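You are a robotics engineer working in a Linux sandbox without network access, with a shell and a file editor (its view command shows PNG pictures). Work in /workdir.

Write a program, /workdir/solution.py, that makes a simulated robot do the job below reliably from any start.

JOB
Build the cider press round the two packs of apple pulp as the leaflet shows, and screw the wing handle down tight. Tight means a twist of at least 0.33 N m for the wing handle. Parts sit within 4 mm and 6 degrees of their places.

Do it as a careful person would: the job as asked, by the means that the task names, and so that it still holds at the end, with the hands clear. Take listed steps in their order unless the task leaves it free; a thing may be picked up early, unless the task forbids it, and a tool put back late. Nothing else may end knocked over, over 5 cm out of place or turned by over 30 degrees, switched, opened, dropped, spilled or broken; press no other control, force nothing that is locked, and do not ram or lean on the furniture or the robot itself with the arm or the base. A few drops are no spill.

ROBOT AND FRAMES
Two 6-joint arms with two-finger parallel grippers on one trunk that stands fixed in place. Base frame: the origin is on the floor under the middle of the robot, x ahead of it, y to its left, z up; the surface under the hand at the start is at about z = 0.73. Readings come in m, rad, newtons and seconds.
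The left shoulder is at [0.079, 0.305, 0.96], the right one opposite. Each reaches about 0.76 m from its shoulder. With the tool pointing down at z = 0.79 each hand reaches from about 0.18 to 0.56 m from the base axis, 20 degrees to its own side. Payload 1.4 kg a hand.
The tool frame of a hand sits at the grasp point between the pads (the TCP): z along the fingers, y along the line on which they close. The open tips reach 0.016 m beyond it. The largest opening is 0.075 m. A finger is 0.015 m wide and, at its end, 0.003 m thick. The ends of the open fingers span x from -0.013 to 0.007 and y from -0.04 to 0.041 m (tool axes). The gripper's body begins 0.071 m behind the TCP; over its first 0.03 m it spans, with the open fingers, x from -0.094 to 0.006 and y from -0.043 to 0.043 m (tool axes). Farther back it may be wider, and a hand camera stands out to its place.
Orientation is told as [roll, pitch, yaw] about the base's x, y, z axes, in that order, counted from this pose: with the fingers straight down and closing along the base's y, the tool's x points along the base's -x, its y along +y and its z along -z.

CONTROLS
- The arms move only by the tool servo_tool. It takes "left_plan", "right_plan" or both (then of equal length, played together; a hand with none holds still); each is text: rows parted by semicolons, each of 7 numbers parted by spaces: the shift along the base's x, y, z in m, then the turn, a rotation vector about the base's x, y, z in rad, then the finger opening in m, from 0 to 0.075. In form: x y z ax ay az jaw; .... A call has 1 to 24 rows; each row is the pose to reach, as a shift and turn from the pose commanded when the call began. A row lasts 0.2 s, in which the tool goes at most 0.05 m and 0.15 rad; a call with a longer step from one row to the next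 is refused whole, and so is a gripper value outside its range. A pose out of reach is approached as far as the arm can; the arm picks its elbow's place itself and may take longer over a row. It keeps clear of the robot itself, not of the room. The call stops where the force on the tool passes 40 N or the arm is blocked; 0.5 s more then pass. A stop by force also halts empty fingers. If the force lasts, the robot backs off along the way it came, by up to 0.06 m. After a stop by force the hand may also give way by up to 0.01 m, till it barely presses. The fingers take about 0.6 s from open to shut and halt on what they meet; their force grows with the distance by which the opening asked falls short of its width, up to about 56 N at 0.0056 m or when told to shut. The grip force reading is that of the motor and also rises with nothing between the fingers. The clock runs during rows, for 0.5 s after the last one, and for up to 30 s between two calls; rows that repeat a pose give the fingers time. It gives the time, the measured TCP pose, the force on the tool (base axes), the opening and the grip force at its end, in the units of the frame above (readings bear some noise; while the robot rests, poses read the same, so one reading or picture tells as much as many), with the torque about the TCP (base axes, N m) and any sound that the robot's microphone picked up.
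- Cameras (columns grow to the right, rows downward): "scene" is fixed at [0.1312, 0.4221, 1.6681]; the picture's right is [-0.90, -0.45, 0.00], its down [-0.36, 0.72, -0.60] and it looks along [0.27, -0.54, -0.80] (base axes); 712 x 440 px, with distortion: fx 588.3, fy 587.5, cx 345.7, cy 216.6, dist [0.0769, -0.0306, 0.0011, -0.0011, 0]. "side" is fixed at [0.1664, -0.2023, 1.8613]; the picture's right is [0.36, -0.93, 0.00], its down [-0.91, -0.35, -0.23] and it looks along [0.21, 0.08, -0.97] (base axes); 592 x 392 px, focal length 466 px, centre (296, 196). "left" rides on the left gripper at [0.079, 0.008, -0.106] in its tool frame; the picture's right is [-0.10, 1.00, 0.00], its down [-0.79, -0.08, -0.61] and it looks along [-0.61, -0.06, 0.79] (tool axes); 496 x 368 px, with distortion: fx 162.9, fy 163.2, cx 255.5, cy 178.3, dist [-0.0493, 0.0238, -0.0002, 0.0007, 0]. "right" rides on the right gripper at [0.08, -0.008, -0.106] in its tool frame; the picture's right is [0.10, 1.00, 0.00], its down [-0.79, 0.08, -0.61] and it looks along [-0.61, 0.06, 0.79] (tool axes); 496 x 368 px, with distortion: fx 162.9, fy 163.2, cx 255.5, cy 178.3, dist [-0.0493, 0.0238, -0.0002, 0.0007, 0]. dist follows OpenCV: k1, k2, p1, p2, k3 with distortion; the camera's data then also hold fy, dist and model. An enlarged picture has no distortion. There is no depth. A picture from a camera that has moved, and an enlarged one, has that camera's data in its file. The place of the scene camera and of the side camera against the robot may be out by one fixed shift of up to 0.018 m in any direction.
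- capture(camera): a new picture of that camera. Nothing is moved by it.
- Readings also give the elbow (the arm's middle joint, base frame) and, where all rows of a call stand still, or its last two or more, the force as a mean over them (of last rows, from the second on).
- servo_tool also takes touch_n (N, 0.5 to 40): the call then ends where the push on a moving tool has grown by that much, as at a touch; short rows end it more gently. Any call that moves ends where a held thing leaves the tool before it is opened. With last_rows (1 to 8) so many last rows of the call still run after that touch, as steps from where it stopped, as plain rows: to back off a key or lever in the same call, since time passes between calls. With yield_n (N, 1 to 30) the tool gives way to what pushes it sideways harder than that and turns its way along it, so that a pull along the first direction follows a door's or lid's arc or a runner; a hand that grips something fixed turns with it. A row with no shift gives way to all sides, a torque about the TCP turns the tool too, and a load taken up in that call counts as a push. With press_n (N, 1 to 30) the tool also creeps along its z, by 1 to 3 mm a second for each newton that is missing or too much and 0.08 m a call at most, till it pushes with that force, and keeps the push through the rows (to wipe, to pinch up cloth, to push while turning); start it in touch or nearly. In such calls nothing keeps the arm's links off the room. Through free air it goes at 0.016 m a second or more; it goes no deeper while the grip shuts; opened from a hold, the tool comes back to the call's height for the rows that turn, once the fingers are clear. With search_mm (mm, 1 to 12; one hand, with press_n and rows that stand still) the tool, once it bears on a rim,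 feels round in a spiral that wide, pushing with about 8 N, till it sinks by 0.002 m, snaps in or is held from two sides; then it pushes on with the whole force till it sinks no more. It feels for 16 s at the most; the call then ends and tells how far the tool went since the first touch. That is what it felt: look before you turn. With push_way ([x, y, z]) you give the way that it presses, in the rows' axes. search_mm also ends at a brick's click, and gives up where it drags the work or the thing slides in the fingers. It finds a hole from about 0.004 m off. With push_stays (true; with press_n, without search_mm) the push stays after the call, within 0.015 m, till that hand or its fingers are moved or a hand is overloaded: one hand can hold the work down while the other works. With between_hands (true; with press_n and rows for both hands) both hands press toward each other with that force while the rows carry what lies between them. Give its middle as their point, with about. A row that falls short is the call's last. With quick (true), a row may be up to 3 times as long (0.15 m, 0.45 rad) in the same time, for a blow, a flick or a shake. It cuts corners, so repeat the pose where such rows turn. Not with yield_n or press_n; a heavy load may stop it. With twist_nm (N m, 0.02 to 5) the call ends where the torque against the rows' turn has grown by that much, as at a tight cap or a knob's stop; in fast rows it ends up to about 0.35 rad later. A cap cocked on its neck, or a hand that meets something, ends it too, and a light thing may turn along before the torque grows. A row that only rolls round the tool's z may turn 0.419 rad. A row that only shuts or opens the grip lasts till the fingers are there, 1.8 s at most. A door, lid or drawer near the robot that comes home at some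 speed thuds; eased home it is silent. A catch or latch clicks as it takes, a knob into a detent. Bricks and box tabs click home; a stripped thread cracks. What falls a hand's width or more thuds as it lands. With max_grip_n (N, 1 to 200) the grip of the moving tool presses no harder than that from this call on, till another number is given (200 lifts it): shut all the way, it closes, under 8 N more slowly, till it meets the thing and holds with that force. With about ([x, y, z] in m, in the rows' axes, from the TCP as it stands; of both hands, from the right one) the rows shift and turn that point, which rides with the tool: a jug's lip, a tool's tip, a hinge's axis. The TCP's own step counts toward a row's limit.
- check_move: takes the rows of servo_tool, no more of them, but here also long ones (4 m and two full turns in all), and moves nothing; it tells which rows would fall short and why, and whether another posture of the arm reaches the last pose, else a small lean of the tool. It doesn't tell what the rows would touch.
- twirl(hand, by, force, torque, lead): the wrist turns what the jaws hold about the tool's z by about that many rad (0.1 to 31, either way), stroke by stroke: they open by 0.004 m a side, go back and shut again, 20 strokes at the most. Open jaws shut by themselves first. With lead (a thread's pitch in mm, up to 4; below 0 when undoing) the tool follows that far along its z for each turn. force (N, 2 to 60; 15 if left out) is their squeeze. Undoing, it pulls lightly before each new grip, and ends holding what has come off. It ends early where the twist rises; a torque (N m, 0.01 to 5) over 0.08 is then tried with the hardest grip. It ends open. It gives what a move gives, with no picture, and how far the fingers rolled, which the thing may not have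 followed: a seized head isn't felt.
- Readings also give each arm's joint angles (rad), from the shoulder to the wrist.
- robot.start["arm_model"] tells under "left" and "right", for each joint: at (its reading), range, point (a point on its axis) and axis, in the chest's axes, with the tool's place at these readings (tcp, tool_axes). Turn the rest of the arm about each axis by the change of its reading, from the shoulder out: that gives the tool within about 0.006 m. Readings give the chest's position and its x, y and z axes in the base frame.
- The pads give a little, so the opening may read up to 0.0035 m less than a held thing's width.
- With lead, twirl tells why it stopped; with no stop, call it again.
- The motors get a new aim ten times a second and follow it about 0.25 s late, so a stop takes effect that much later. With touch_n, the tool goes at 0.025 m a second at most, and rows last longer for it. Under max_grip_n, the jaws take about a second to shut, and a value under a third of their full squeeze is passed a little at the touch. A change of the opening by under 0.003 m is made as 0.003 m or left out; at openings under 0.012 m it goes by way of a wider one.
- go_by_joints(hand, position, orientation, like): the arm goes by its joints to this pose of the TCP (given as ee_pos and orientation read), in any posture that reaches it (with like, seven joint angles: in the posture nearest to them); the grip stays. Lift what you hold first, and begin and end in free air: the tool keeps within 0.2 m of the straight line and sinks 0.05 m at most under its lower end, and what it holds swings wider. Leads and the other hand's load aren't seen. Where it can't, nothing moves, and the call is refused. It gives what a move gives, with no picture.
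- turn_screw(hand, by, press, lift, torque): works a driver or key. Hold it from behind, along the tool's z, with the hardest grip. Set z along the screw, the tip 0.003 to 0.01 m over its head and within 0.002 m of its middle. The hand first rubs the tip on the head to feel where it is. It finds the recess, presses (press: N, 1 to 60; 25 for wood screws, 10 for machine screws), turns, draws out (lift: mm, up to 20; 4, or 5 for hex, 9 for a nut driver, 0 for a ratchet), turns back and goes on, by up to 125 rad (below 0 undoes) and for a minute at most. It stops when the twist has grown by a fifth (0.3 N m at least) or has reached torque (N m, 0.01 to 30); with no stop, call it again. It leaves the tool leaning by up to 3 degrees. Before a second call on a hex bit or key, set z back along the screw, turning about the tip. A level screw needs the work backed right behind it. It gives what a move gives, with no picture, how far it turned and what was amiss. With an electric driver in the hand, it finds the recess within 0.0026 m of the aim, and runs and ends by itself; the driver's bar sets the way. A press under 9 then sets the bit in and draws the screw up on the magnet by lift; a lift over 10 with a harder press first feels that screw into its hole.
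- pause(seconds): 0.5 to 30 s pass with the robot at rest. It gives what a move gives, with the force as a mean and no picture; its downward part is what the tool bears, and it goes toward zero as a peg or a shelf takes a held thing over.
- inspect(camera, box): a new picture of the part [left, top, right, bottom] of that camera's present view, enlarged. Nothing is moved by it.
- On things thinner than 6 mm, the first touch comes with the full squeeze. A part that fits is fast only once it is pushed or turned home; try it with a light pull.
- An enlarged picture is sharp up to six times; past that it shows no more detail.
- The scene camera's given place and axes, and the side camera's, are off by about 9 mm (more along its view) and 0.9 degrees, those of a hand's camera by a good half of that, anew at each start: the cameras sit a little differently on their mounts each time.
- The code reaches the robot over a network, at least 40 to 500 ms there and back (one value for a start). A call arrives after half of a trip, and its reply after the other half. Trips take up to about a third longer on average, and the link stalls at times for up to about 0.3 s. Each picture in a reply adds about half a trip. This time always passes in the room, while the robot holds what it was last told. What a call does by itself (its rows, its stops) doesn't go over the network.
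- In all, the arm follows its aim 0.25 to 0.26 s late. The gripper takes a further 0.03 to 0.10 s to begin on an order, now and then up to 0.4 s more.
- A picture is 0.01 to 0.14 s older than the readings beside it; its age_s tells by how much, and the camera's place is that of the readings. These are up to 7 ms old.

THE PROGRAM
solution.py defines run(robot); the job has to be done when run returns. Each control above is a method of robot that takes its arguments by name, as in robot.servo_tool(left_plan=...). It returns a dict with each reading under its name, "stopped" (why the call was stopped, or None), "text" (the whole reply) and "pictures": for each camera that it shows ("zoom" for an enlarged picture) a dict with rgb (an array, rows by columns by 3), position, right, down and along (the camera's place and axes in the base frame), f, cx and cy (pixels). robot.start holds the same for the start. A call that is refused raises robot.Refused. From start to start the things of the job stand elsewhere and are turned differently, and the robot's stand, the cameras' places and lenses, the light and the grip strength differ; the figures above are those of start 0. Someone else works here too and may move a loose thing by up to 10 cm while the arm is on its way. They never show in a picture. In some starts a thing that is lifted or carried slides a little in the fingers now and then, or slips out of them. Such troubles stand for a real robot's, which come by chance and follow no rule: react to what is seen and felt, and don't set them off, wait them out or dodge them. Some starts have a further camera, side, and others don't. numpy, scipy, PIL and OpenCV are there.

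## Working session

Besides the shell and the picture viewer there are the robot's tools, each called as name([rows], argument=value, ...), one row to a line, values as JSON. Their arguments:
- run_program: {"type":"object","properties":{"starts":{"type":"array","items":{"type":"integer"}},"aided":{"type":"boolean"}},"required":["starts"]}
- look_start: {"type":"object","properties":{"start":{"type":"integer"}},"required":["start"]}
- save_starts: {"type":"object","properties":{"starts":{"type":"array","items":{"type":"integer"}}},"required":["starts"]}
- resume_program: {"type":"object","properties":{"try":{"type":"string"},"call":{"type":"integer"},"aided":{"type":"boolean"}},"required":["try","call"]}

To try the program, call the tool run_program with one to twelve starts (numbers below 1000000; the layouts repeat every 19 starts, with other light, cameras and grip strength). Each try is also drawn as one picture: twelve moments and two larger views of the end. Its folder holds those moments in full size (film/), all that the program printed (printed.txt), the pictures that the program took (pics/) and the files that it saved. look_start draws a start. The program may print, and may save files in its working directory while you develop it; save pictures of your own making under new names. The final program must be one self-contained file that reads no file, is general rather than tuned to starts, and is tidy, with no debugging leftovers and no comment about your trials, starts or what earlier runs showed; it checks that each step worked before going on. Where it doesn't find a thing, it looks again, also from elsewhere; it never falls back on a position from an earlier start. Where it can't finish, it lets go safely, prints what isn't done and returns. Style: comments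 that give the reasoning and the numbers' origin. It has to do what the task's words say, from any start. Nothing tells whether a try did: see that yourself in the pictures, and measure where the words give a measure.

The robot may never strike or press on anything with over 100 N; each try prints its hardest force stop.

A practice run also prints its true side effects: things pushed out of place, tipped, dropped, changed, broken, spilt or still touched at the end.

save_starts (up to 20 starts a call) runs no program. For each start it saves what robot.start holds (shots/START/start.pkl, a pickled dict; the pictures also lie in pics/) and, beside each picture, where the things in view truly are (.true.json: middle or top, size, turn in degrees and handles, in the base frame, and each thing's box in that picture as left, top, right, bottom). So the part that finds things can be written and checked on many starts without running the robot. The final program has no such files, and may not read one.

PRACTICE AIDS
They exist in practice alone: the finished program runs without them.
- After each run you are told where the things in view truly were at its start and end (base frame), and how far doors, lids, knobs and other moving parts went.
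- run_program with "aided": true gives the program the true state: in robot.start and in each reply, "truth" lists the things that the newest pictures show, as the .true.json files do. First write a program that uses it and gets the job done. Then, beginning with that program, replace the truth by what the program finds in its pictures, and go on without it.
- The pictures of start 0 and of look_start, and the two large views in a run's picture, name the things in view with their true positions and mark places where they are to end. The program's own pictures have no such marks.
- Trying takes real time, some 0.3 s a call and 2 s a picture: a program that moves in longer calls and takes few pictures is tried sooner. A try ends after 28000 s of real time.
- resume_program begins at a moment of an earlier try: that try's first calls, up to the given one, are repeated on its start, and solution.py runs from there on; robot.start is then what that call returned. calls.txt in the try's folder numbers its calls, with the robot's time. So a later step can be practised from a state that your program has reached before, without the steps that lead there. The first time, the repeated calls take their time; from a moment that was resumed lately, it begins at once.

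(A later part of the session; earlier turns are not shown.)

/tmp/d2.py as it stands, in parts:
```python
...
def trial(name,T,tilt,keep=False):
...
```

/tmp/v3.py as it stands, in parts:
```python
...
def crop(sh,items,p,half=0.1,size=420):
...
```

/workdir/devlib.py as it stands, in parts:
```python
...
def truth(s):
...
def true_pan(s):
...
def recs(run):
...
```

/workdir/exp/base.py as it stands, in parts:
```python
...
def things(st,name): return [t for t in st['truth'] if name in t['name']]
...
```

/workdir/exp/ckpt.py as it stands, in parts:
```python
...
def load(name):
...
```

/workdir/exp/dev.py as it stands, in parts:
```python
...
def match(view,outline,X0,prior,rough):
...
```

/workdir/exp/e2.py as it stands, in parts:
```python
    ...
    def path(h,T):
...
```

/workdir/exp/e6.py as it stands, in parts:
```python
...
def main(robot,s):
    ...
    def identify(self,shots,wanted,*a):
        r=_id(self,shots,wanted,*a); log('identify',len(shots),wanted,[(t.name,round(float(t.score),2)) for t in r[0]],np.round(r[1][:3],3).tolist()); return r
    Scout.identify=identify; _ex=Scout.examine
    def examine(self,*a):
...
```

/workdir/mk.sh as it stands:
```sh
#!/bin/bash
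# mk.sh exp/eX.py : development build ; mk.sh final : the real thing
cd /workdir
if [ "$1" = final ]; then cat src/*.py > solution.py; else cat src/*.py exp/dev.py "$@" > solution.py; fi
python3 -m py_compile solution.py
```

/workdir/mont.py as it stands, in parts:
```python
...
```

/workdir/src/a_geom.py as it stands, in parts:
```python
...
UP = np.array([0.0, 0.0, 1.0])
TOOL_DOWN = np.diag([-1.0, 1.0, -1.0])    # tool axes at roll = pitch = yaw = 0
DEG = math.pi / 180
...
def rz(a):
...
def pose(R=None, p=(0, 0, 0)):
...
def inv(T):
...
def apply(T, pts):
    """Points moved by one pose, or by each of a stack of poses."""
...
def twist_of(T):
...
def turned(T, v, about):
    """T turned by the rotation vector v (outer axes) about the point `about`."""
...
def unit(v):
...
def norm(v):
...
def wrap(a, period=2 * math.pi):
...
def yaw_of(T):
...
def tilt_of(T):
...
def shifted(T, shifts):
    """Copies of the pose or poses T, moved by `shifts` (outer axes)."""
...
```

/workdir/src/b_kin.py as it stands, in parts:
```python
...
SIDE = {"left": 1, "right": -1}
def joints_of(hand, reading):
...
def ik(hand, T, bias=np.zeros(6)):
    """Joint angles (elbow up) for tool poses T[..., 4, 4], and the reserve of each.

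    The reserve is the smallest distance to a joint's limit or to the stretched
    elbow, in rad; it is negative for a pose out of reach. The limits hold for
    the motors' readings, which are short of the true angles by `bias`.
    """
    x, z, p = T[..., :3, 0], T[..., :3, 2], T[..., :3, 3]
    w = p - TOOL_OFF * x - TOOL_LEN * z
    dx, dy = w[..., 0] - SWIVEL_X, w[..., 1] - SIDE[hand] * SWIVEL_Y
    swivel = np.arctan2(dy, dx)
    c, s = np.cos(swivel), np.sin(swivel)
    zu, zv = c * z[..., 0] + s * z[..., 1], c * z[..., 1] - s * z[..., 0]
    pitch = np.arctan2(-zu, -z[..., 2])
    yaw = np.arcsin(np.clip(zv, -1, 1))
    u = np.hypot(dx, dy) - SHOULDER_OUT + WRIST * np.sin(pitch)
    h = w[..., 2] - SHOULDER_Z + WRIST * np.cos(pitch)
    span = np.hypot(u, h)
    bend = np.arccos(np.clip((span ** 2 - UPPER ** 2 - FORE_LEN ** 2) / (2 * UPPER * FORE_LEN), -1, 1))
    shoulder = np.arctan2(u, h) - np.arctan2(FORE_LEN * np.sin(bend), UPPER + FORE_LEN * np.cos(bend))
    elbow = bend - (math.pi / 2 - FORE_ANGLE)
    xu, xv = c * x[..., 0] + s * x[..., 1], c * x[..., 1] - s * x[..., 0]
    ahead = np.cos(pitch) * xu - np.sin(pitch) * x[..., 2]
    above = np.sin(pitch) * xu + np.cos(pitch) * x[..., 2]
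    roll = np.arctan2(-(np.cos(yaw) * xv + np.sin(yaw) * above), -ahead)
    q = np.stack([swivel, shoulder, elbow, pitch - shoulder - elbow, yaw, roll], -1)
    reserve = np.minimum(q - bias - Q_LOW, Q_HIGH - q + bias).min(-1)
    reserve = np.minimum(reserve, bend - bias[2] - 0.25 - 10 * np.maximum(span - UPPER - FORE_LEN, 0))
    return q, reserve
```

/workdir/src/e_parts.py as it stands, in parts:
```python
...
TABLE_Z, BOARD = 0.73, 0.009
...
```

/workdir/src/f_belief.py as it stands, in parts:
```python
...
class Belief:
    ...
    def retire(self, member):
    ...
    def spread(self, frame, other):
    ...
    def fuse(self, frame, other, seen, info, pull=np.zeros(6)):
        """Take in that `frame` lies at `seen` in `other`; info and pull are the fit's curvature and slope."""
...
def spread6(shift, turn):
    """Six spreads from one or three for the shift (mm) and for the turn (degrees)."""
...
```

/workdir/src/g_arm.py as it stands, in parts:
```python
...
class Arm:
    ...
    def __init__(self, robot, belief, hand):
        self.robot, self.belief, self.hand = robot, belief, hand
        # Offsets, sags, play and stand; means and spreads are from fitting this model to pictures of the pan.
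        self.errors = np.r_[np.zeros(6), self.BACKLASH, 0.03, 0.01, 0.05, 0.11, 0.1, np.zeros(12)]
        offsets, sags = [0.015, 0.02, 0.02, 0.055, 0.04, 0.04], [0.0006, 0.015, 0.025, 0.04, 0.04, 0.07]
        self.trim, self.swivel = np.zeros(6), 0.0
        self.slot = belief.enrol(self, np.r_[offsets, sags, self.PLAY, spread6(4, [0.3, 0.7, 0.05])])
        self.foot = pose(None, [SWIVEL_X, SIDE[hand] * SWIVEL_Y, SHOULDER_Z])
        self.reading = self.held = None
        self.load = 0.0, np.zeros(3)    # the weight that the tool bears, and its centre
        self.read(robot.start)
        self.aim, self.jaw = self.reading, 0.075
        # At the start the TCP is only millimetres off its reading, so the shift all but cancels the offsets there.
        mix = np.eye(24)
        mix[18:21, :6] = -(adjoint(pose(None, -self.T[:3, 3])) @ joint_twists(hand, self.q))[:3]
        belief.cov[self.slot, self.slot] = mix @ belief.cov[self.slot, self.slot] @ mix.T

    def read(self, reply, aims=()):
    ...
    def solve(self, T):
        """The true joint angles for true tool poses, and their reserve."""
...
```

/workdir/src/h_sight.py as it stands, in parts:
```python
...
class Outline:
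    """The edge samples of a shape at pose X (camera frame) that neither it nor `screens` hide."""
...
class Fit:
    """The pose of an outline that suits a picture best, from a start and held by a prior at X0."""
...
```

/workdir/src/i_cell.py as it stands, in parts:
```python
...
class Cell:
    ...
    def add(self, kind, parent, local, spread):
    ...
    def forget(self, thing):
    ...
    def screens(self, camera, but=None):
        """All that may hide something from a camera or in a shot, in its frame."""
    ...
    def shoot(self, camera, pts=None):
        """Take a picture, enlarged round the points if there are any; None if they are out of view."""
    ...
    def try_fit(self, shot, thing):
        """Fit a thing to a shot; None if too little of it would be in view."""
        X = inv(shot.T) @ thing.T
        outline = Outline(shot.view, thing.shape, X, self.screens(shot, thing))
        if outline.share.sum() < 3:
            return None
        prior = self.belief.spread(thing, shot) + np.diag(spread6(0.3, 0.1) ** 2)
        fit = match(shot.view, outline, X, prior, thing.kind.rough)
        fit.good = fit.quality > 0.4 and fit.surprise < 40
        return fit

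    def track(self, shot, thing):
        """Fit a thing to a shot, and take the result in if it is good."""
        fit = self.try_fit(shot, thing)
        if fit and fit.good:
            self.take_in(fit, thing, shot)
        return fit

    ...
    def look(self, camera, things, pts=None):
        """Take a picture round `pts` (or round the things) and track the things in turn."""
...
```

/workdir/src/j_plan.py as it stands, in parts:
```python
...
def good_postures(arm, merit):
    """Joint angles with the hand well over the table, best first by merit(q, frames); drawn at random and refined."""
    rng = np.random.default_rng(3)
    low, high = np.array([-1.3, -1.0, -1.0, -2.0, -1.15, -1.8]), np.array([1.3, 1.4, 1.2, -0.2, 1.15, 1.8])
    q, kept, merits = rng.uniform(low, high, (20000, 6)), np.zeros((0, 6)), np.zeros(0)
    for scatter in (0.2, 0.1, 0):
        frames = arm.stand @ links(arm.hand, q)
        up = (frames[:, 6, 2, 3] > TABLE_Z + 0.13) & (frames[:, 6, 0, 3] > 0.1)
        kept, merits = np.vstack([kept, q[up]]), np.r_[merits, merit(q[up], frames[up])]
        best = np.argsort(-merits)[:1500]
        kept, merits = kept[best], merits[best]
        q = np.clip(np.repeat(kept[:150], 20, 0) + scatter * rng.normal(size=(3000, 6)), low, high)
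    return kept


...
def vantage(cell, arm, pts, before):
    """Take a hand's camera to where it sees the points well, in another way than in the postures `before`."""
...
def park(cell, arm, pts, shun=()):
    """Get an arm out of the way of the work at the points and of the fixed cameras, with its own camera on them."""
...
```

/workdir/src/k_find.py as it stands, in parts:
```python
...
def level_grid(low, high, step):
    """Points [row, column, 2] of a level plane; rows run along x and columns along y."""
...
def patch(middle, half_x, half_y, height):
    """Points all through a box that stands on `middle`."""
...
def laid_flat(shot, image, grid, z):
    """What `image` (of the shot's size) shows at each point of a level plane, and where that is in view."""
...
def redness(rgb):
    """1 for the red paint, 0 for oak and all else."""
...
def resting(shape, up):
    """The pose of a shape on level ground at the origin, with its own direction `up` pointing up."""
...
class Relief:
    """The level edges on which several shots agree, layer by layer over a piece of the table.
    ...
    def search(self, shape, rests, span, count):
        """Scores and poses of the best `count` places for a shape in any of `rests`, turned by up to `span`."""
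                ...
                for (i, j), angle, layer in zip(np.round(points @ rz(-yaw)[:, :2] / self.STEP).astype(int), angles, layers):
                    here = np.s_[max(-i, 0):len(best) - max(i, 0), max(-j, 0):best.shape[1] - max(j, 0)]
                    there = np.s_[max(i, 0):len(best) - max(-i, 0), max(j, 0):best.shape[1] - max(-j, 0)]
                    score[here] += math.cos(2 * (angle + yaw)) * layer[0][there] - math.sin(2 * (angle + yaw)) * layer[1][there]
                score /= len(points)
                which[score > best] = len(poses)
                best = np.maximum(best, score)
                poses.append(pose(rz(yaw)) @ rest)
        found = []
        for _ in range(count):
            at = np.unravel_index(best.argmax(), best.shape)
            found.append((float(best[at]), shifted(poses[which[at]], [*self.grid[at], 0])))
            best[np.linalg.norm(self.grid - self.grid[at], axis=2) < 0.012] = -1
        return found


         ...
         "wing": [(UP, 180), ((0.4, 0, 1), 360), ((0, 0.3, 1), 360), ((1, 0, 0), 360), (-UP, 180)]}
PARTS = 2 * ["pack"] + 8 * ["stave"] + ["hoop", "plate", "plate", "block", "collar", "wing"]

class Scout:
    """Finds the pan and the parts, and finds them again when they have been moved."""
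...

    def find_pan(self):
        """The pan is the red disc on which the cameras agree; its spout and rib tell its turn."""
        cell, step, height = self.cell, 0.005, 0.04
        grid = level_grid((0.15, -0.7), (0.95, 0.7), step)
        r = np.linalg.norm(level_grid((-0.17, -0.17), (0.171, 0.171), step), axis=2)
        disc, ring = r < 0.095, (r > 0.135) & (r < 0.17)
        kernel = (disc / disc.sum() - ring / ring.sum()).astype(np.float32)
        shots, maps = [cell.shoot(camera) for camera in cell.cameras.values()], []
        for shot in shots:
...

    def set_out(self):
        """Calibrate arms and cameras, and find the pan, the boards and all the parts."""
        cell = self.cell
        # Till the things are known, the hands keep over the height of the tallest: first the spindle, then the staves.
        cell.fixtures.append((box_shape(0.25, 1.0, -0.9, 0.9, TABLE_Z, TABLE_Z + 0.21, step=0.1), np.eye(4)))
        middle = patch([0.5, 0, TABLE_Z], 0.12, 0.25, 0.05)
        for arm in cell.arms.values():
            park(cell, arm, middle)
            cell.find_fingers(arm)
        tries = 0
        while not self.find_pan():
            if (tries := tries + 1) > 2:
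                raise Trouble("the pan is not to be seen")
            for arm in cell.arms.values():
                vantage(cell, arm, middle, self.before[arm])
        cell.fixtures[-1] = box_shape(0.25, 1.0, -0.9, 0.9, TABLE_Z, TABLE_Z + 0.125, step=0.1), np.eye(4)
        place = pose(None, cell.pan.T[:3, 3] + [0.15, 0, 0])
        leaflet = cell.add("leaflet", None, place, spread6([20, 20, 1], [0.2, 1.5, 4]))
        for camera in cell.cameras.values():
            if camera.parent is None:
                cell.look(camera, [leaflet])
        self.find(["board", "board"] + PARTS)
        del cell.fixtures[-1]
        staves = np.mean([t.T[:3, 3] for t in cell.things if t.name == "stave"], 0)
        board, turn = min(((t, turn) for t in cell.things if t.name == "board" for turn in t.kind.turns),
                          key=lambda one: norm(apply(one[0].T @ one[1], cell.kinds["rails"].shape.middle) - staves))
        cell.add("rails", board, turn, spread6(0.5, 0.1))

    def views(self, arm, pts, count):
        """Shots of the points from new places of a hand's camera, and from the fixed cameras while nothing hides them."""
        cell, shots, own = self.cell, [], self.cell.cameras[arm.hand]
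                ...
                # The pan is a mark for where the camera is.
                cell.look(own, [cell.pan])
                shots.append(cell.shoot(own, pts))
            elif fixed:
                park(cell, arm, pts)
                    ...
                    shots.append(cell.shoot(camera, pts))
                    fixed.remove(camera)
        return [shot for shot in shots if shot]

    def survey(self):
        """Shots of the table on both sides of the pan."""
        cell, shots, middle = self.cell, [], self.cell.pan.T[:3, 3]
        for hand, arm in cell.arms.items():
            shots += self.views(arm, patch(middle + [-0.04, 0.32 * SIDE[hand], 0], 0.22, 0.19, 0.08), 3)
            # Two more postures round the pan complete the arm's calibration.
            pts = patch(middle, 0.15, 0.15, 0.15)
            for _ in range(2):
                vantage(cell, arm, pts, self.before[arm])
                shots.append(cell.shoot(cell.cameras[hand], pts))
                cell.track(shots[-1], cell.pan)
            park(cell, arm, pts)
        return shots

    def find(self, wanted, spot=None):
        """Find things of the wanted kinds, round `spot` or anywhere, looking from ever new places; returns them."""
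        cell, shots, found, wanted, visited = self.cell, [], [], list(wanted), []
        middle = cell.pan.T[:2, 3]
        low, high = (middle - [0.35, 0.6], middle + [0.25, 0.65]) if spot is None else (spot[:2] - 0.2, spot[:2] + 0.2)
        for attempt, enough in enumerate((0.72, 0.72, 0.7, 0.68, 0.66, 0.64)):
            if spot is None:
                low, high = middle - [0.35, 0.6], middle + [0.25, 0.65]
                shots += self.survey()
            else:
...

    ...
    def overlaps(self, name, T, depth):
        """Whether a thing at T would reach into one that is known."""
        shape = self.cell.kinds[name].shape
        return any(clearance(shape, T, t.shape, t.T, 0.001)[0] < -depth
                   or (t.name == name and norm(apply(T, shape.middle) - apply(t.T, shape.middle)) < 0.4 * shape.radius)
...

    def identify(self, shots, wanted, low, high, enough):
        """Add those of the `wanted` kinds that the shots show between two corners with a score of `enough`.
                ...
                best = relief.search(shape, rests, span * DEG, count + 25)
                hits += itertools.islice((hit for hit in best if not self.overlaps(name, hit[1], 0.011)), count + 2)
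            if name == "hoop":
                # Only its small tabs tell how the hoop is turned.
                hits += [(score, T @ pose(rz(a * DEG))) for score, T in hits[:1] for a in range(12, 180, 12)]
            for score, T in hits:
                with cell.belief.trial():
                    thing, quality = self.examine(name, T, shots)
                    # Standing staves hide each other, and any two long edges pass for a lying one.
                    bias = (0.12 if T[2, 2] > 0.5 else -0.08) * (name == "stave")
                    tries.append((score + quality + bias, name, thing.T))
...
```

View /tmp/m.png

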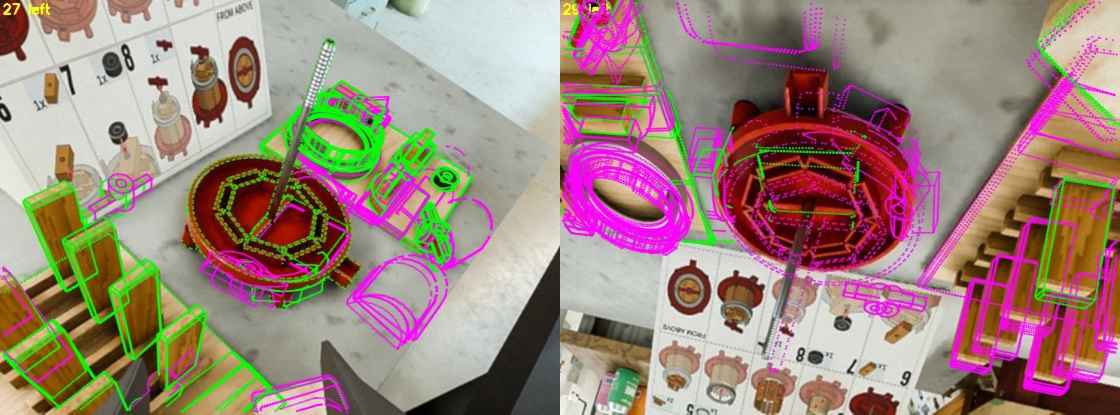

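```bash
cd /workdir && python3 - <<'EOF'
from devlib import *
data,pan,mount=pickle.load(open('runs/015_start7/cal.pkl','rb'))
for d in data:
    e=d['q']-d['early']
    if np.abs(e).max()>0.005: print(d['hand'],np.round(e*1000),np.round(d['q'],2),'moved',np.round(d['q']-d['prev'],1),'lag',np.round((ik(d['hand'],d['aim'])[0]-d['q'])*1000))
def rd(r,h): return pose(Rotation.from_euler("xyz", r[h + "_orientation"]).as_matrix() @ TOOL_DOWN, r[h + "_ee_pos"])
def giv(p):
    u,_,vt=np.linalg.svd(np.c_[p["right"],p["down"],p["along"]]); return pose(u@vt,p["position"])
for run,ns in (('016_start7',(32,33,37,38,83,84)),('016_start2',(94,95)),('013_start7',(29,))):
    R=recs(run); h='right' if run[2]=='6' else 'left'; M=inv(rd(R[0][2],h))@giv(R[0][2]['pictures'][h])
    for n in ns:
        k=max(i for i in range(n) if R[i][0]=='servo_tool'); r=R[k][2]; p=next(iter(R[n][2]['pictures'].values()))
        rows=[np.array(x.split(),float) for x in R[k][1][h+'_plan'].split(';')]
        print(run,n,len(rows),'rows',r['time_s']-R[max(i for i in range(k) if R[i][0]=='servo_tool')][2]['time_s'],p['age_s'],np.round((ik(h,giv(p)@inv(M))[0]-joints_of(h,r[h+'_joint angles']))*1000),np.round(joints_of(h,r[h+'_joint angles']),2))
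EOF
```

```text
right [ 0. -2.  3.  7.  0.  9.] [-0.89 -0.14  0.64 -0.35  0.94 -1.39] moved [-1.2 -0.9  1.1  0.2  0.3  0.2] lag [-2. -3.  6.  1.  5.  7.]
right [ 0. -2.  4.  0.  4.  5.] [-0.03 -0.76  0.63 -0.24  0.78 -1.57] moved [-0.9 -0.9  0.5  0.6  0.9 -0.3] lag [-8.  3. -2. 14.  7. 15.]
right [ 0.  3. -7.  0.  0.  0.] [ 0.69  0.7  -0.63 -0.59  0.34  1.66] moved [ 0.2  0.5 -1.1  1.  -0.   1.1] lag [ 2.  5. -5.  4. -1.  5.]
right [  0.   0. -10.  -3.   0.   0.] [ 0.78  0.96 -1.   -0.35  0.14  0.79] moved [ 0.3  0.8 -1.5  1.2  0.1  0.5] lag [  2. -14.  32. -18.   1.   0.]
right [ 0. -1.  2. 13.  0.  1.] [ 0.34 -0.48  0.51 -0.72  0.68 -0.22] moved [-0.3 -0.9  0.8  0.   0.3  0.3] lag [-0. -3. -3. 12. -2. -1.]
016_start7 32 11 rows 3.0 0.119 [ 3.  1. -1.  0. -2. -2.] [ 0.66 -0.94  0.43 -0.21 -0.05 -0.36]
016_start7 33 11 rows 3.0 0.096 [  3.   1.  -0.   1. -10.  -2.] [ 0.66 -0.94  0.43 -0.21 -0.05 -0.36]
016_start7 37 11 rows 3.700000000000003 0.113 [-1. -2.  2.  1.  2.  4.] [-0.4  -0.2  -0.09 -0.11  0.55  1.64]
016_start7 38 11 rows 3.700000000000003 0.104 [-2. -2.  2.  1.  3.  6.] [-0.4  -0.2  -0.09 -0.11  0.55  1.64]
016_start7 83 17 rows 4.099999999999994 0.114 [ 7.  0. -0.  1. -9. -6.] [ 0.83 -0.94  0.44 -0.13 -0.17 -0.68]
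016_start7 84 17 rows 4.099999999999994 0.098 [ -2.   1.  -1.  -0. -11.   1.] [ 0.83 -0.94  0.44 -0.13 -0.17 -0.68]
016_start2 94 11 rows 3.5 0.109 [-1.  2. -0.  0.  5.  4.] [-0.61 -0.74 -0.16 -0.21  0.07  1.33]
016_start2 95 11 rows 3.5 0.136 [-4.  2.  0.  0.  6.  6.] [-0.61 -0.74 -0.16 -0.21  0.07  1.33]
013_start7 29 23 rows 5.600000000000001 0.113 [-1. -1.  3.  1.  6.  3.] [-1.24 -0.82  0.39 -0.17  0.58  1.11]
```

```bash
cd /workdir && sed -i "s/^        r=_id(self,shots,wanted,\*a);/        if wanted==PARTS and not os.path.exists('shots.pkl'): save('shots.pkl',(c,shots),c)\n        if wanted==PARTS and 'replay' in os.getcwd(): sys.exit()\n        r=_id(self,shots,wanted,*a);/" exp/e6.py && ./mk.sh exp/e6.py && (python3 replay.py 016_start2 & python3 replay.py 016_start0; wait) && python3 - <<'EOF'
from devlib import *
for f in sorted(glob.glob('runs/01[36]_*/scene.pkl'))+sorted(glob.glob('runs/012_*/survey.pkl')):
    c,_=load(f); print(f[5:16],[np.round(a.errors[:6]*1000).astype(int).tolist() for a in c.arms.values()])
c,shots=load('/tmp/replay_start2/shots.pkl'); m=c.pan.T[:3,3]; sc=Scout(c); rel=Relief(c,shots,m[:2]-[.35,.6],m[:2]+[.25,.65]); sh=c.kinds['pack'].shape
for v,T in rel.search(sh,[shifted(resting(sh,UP),[0,0,TABLE_Z+z]) for z in (0,BOARD)],2*np.pi,8):
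    with c.belief.trial():
        t,q=sc.examine('pack',T,shots); c.things.remove(t); print('%.2f %.2f'%(v,q),apply(T,sh.middle),yaw_of(T)/DEG)
sys.path.insert(0,'/tmp'); from v3 import crop
items=[]
for p,y in (([0.403,0.276],195),([0.406,0.107],30)):
    T=pose(rz(y*DEG),[*p,0.739])@pose(None,[-0.0282,0,0]); items.append(shifted(T,[-0.001,0.002,0]))
    with c.belief.trial():
        t,q=sc.examine('pack',T,shots); c.things.remove(t); print('true',q)
o=[x for s in shots if (x:=crop(s,[(sh,items[0])],[0.403,0.276,0.786],0.09,250)) is not None][:5]
o2=[x for s in shots if (x:=crop(s,[(sh,items[1])],[0.406,0.107,0.786],0.09,250)) is not None][:5]
cv2.imwrite('/tmp/m.png',np.vstack([np.hstack((x+[o[0]*0]*5)[:5]) for x in (o,o2)]))
EOF
```

```text
013_start13 [[4, 2, -10, 53, 17, 22], [-9, 2, -5, -3, 53, -24]]
013_start7/ [[-6, 9, -5, -46, 3, 23], [-7, -8, -7, -67, 3, -42]]
016_start0/ [[4, 1, -12, 23, -8, -23], [13, 8, -11, 75, -48, -48]]
016_start1/ [[10, -6, -9, -5, -28, -4], [-4, -7, 4, -20, 10, 39]]
016_start2/ [[2, 11, -12, 69, 10, -4], [-1, 11, -3, -6, 2, 13]]
016_start7/ [[-13, 3, -15, -43, 4, 29], [0, 11, -13, -94, -15, -57]]
012_start0/ [[0, 3, -11, 34, -7, -23], [9, -8, -5, 75, -49, -46]]
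012_start10 [[-1, 10, -8, 55, 3, 30], [1, 3, 8, 59, -16, 36]]
012_start13 [[2, -2, -5, 51, 15, 21], [-9, 1, -12, 5, 51, -23]]
012_start17 [[0, 11, 2, 70, 6, 27], [5, -7, -8, 8, -7, 27]]
012_start4/ [[-3, -1, 5, 13, 8, -13], [-9, 5, 3, 82, 33, 2]]
012_start7/ [[-2, 1, -10, -39, 5, 31], [16, 5, -12, -61, -26, -39]]
0.20 0.62 [0.4055 0.1091 0.786 ] 28.125
0.18 0.44 [0.4105 0.0941 0.786 ] 0.0
0.15 0.19 [ 0.188  -0.3034  0.777 ] 0.0
0.15 0.40 [0.408  0.0816 0.786 ] -28.125000000000018
0.14 0.48 [0.398  0.1191 0.786 ] 50.62500000000001
0.14 0.20 [ 0.188  -0.2909  0.777 ] 0.0
0.14 0.20 [ 0.188  -0.3159  0.777 ] 0.0
0.13 0.55 [0.403  0.2791 0.786 ] -163.12500000000003
true 0.5497211832291782
true 0.6196751569174221
```

View /tmp/m.png

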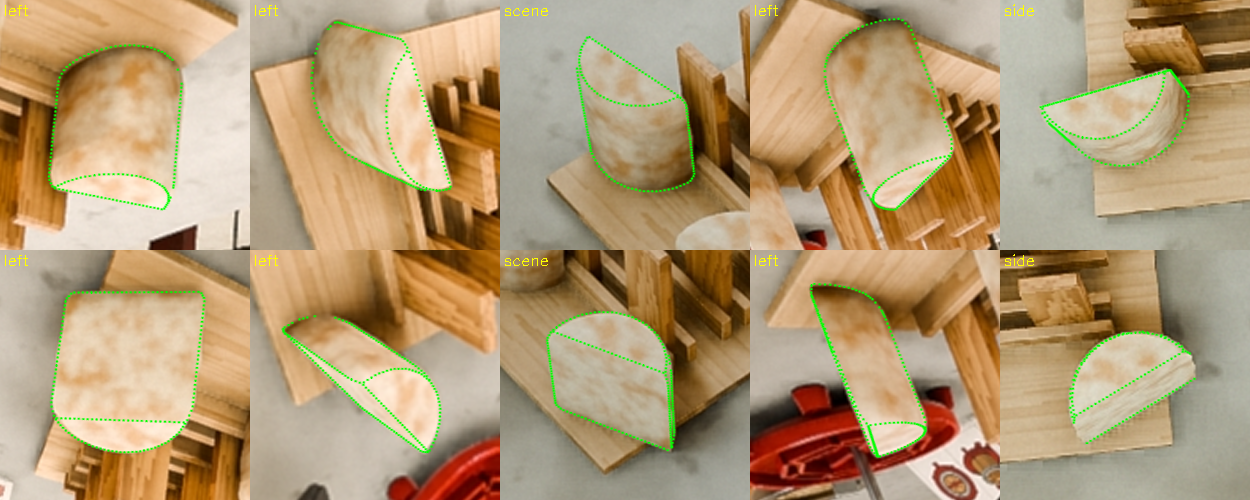

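```bash
cd /workdir && python3 - <<'EOF'
p='src/b_kin.py'; s=open(p).read()
s=s.replace('''    return q, reserve''','''    # With the wrist near the swivel's axis the joints wander.
    return q, np.minimum(reserve, 4 * (np.hypot(dx, dy) - 0.09))''')
open(p,'w').write(s)
p='src/j_plan.py'; s=open(p).read()
s=s.replace('''        up = (frames[:, 6, 2, 3] > TABLE_Z + 0.13) & (frames[:, 6, 0, 3] > 0.1)
''','''        back, reserve = arm.solve(frames[:, 6])
        up = (frames[:, 6, 2, 3] > TABLE_Z + 0.13) & (frames[:, 6, 0, 3] > 0.1)
        up &= (reserve > 0.12) & (np.abs(back - q).max(1) < 1e-6)
''')
open(p,'w').write(s)

p='src/i_cell.py'; s=open(p).read()
old=s[s.index('        X = inv(shot.T) @ thing.T\n        outline = Outline(shot.view, thing.shape'):s.index('    def track(')]
new='''        X, screens = inv(shot.T) @ thing.T, self.screens(shot, thing)
        outline = Outline(shot.view, thing.shape, X, screens)
        if outline.share.sum() < 3:
            return None
        prior = self.belief.spread(thing, shot) + np.diag(spread6(0.3, 0.1) ** 2)
        fit = match(shot.view, outline, X, prior, thing.kind.rough)
        if np.abs(apply(fit.pose, thing.shape.corners) - apply(X, thing.shape.corners)).max() > 0.006:
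            # So far from where it was expected, other edges of it are in view.
            outline = Outline(shot.view, thing.shape, fit.pose, screens)
            if outline.share.sum() >= 3:
                fit = Fit(shot.view, outline, X, prior, thing.kind.rough, twist_of(inv(X) @ fit.pose), [3, 2, 1])
        fit.good = fit.quality > (0.5 if thing.name == "pan" else 0.4) and fit.surprise < 40
        return fit

'''
s=s.replace(old,new); open(p,'w').write(s)

p='src/k_find.py'; s=open(p).read()
a=s.index('    def find_pan(self):'); b=s.index('    def set_out(self):')
s=s[:a]+'''    def red_disc(self, shot):
        """For each point of PLACES, how much a shot shows a red disc of the pan's size there."""
        r = np.linalg.norm(level_grid((-0.17, -0.17), (0.171, 0.171), 0.005), axis=2)
        disc, ring = r < 0.095, (r > 0.135) & (r < 0.17)
        red, seen = laid_flat(shot, redness(shot.view.rgb), PLACES, TABLE_Z + 0.04)
        return cv2.filter2D(red * seen, -1, np.float32(disc / disc.sum() - ring / ring.sum()))

    def bearing(self, shot, pan):
        """Take in the direction in which a shot shows the red disc, which is true to about 8 mm; returns if it did."""
        score = self.red_disc(shot) * (np.linalg.norm(PLACES - pan.T[:2, 3], axis=2) < 0.12)
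        if score.max() > 0.55:
            peak = np.r_[PLACES.reshape(-1, 2)[score.argmax()], TABLE_Z]
            ray = unit(peak - shot.T[:3, 3]) @ pan.T[:3, :3]
            info = block_diag(np.eye(3) - np.outer(ray, ray), np.zeros((3, 3))) / 0.008 ** 2
            self.cell.belief.fuse(pan, shot, inv(shot.T) @ pose(pan.T[:3, :3], peak), info)
        self.cell.belief.retire(shot)
        return score.max() > 0.55

    def find_pan(self):
        """The pan is the red disc on which the cameras agree; its spout and rib tell its turn."""
        cell = self.cell
        shots = [cell.shoot(camera) for camera in cell.cameras.values()]
        spot = PLACES.reshape(-1, 2)[cv2.GaussianBlur(sum(map(self.red_disc, shots)), (0, 0), 4).argmax()]
        pan = cell.add("pan", None, pose(None, [*spot, TABLE_Z]), spread6([40, 40, 0.5], [0.05, 0.05, 6]))
        cameras = [cell.cameras[shot.name] for shot in shots if self.bearing(shot, pan)]
        shots = [cell.shoot(camera, 1.15 * pan.shape.points + pan.T[:3, 3]) for camera in cameras]

        def merit(T):
            pan.local = T
            return sum(fit.merit for shot in shots if (fit := cell.try_fit(shot, pan)))

        # The slots repeat every 45 degrees.
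        for turns in ((-15, 0, 15), range(0, 360, 45)):
            pan.local = max([pan.local @ pose(rz(a * DEG)) for a in turns], key=merit)
        fits = [cell.track(shot, pan) for shot in shots]
        for shot in shots:
            cell.belief.retire(shot)
        if any(fit and fit.good for fit in fits):
            cell.pan = pan
        else:
            cell.forget(pan)
        return cell.pan is not None

'''+s[b:]
s=s.replace('''PARTS = 2 *''','''LOOKALIKES = {"hoop": range(12, 180, 12), "pack": [90]}    # turns that only a close fit tells apart
PLACES = level_grid((0.15, -0.7), (0.95, 0.7), 0.005)
PARTS = 2 *''')
s=s.replace('''                hits += itertools.islice((hit for hit in best if not self.overlaps(name, hit[1], 0.011)), count + 2)
            if name == "hoop":
                # Only its small tabs tell how the hoop is turned.
                hits += [(score, T @ pose(rz(a * DEG))) for score, T in hits[:1] for a in range(12, 180, 12)]
''','''                best = list(itertools.islice((hit for hit in best if not self.overlaps(name, hit[1], 0.011)), count + 3))
                hits += best + [(score, turned(T, a * DEG * UP, apply(T, shape.middle)))
                                for score, T in best[:count] for a in LOOKALIKES.get(name, ())]
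''')
s=s.replace('''        shape = self.cell.kinds[name].shape
        return any(''','''        shape = self.cell.kinds[name].shape
        return norm((apply(T, shape.middle) - self.cell.pan.T[:3, 3])[:2]) < 0.12 or any(''')
s=s.replace('''        """Whether a thing at T would reach into one that is known."""''','''        """Whether a thing at T would lie in the pan, or reach into a thing that is known."""''')
s=s.replace('''        middle = cell.pan.T[:2, 3]
        low, high = (middle - [0.35, 0.6], middle + [0.25, 0.65]) if spot is None else (spot[:2] - 0.2, spot[:2] + 0.2)
''','''        low, high = (None, None) if spot is None else (spot[:2] - 0.2, spot[:2] + 0.2)
''')
s=s.replace("low, high = middle - [0.35, 0.6], middle + [0.25, 0.65]","low, high = (0.17, cell.pan.T[1, 3] - 0.6), cell.pan.T[:2, 3] + [0.25, 0.65]")
s=s.replace('''        found = []
        for _ in range(count):''','''        # The table begins no nearer than this.
        best[self.grid[..., 0] < 0.235] = -1
        found = []
        for _ in range(count):''')
s=s.replace('''                    bias = (0.12 if T[2, 2] > 0.5 else -0.08) * (name == "stave")''','''                    bias = {"stave": 0.14 if T[2, 2] > 0.5 else -0.08, "pack": 0.04}.get(name, 0)''')
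s=s.replace("# Standing staves hide each other, and any two long edges pass for a lying one.","# Standing staves hide each other, any two long edges pass for a lying one, and packs are lumpy.")
a=s.index('        for hand, arm in cell.arms.items():\n            shots += self.views'); b=s.index('    def find(self')
s=s[:a]+'''        for hand, arm in cell.arms.items():
            camera, pts = cell.cameras[hand], patch(middle, 0.15, 0.15, 0.15)
            # Two postures round the pan calibrate the arm roughly; at first its camera may be out by 0.1 rad.
            for _ in range(2):
                vantage(cell, arm, pts, self.before[arm])
                if len(self.before[arm]) == 1:
                    self.bearing(cell.shoot(camera), cell.pan)
                cell.look(camera, [cell.pan])
            side = patch(middle + [-0.04, 0.32 * SIDE[hand], 0], 0.22, 0.19, 0.08)
            shots += self.views(arm, side, 4)
            park(cell, arm, pts)
        return shots

'''+s[b:]
s=s.replace('''                cell.look(own, [cell.pan])
                shots.append(cell.shoot(own, pts))
''','''                if all(fit.good for fit in cell.look(own, [cell.pan]).values()):
                    shots.append(cell.shoot(own, pts))
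''')
s=s.replace('''                    fixed.remove(camera)
        return [shot for shot in shots if shot]''','''                    fixed.remove(camera)
        return [shot for shot in shots if shot]''')
open(p,'w').write(s)
EOF
sed -i 's/^    offsets, sags = \[0.015, 0.02, 0.02, 0.055, 0.04, 0.04\]/    offsets, sags = [0.012, 0.015, 0.015, 0.065, 0.04, 0.04]/; s/offsets, sags = \[0.015, 0.02, 0.02, 0.055, 0.04, 0.04\]/offsets, sags = [0.012, 0.015, 0.015, 0.065, 0.04, 0.04]/' src/g_arm.py
cat > /tmp/d3.py <<'EOF'
import sys,time; sys.path.insert(0,'/workdir')
from devlib import *
NAMES={'oak stave':'stave','pack of apple pulp':'pack','half round plate':'plate','basket hoop':'hoop','bridge block':'block','thrust collar':'collar'}
for fn in sys.argv[1:]:
    s=int(fn.split('start')[1].split('/')[0]); c,shots=load(fn); m=c.pan.T[:3,3]; sc=Scout(c); t0=time.time()
    lo,hi=(0.17,m[1]-.6),m[:2]+[.25,.65]
    f=[t for t in c.things if t.name=='board'] or sc.identify(shots,['board']*2,lo,hi,0.7)[0]; g,db=sc.identify(shots,PARTS,lo,hi,0.72); f+=g
    off=c.pan.T[:3,3]-true_pan(s%19)[:3,3]; tr=truth(s%19); out=[]
    for t in g:
        p=apply(t.T,t.shape.middle); cand=[u for u in tr if NAMES.get(u['name'])==t.name]
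        if cand:
            u=min(cand,key=lambda u:norm(np.array(u['centre'])+off-p)); e=1000*norm((np.array(u['centre'])+off-p)[:2]); ey=wrap(yaw_of(t.T)/DEG-u['yaw']-90,180)
            if t.score<0.74 or e>4.5 or abs(tilt_of(t.T)/DEG-u['tilt'])>5 or (abs(ey)>4 and t.name!='collar'): out.append('%s %.2f d%.0f y%d t%d/%d'%(t.name,t.score,e,ey,tilt_of(t.T)/DEG,u['tilt']))
    print(s,len(f),'%.0fs'%(time.time()-t0),' | '.join(out),np.round(db[:2],3).tolist())
EOF
(python3 /tmp/d3.py /tmp/replay_start0/shots.pkl runs/012_start{0,4,7}/survey.pkl > /tmp/o1 2>&1 &  python3 /tmp/d3.py /tmp/replay_start2/shots.pkl runs/012_start{10,13,17}/survey.pkl >/tmp/o2 2>&1; wait); cat /tmp/o1 /tmp/o2 | cut -c1-400
```

```text
0 18 37s pack 0.97 d1 y15 t89/90 []
0 18 35s pack 0.97 d1 y15 t89/90 []
4 18 34s stave 0.85 d4 y1 t5/0 []
7 17 40s pack 0.87 d1 y10 t90/90 | stave 0.73 d5 y1 t5/0 | stave 0.74 d2 y0 t3/0 [[0.466, 0.373, 0.8], [0.32, 0.777, 0.796]]
2 18 46s stave 0.74 d7 y0 t7/0 | stave 0.74 d5 y1 t5/0 | stave 0.73 d2 y-1 t5/0 | stave 0.73 d4 y1 t4/0 | stave 0.73 d3 y0 t1/0 | stave 0.72 d7 y0 t6/0 | pack 0.73 d1 y0 t0/0 []
10 18 35s  []
13 18 33s stave 0.76 d6 y0 t6/0 | pack 0.73 d1 y0 t0/0 []
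17 18 30s  []
```

```bash
cd /workdir && ls && wc -l src/*.py
```

```text
__pycache__
devlib.py
exp
fake.py
mk.sh
mont.py
pics
replay.py
runs
shots
solution.py
src
start0
tr.py
  120 src/a_geom.py
   80 src/b_kin.py
  207 src/c_shape.py
   88 src/d_view.py
  218 src/e_parts.py
  104 src/f_belief.py
  197 src/g_arm.py
  132 src/h_sight.py
  156 src/i_cell.py
  262 src/j_plan.py
  302 src/k_find.py
 1866 total
```

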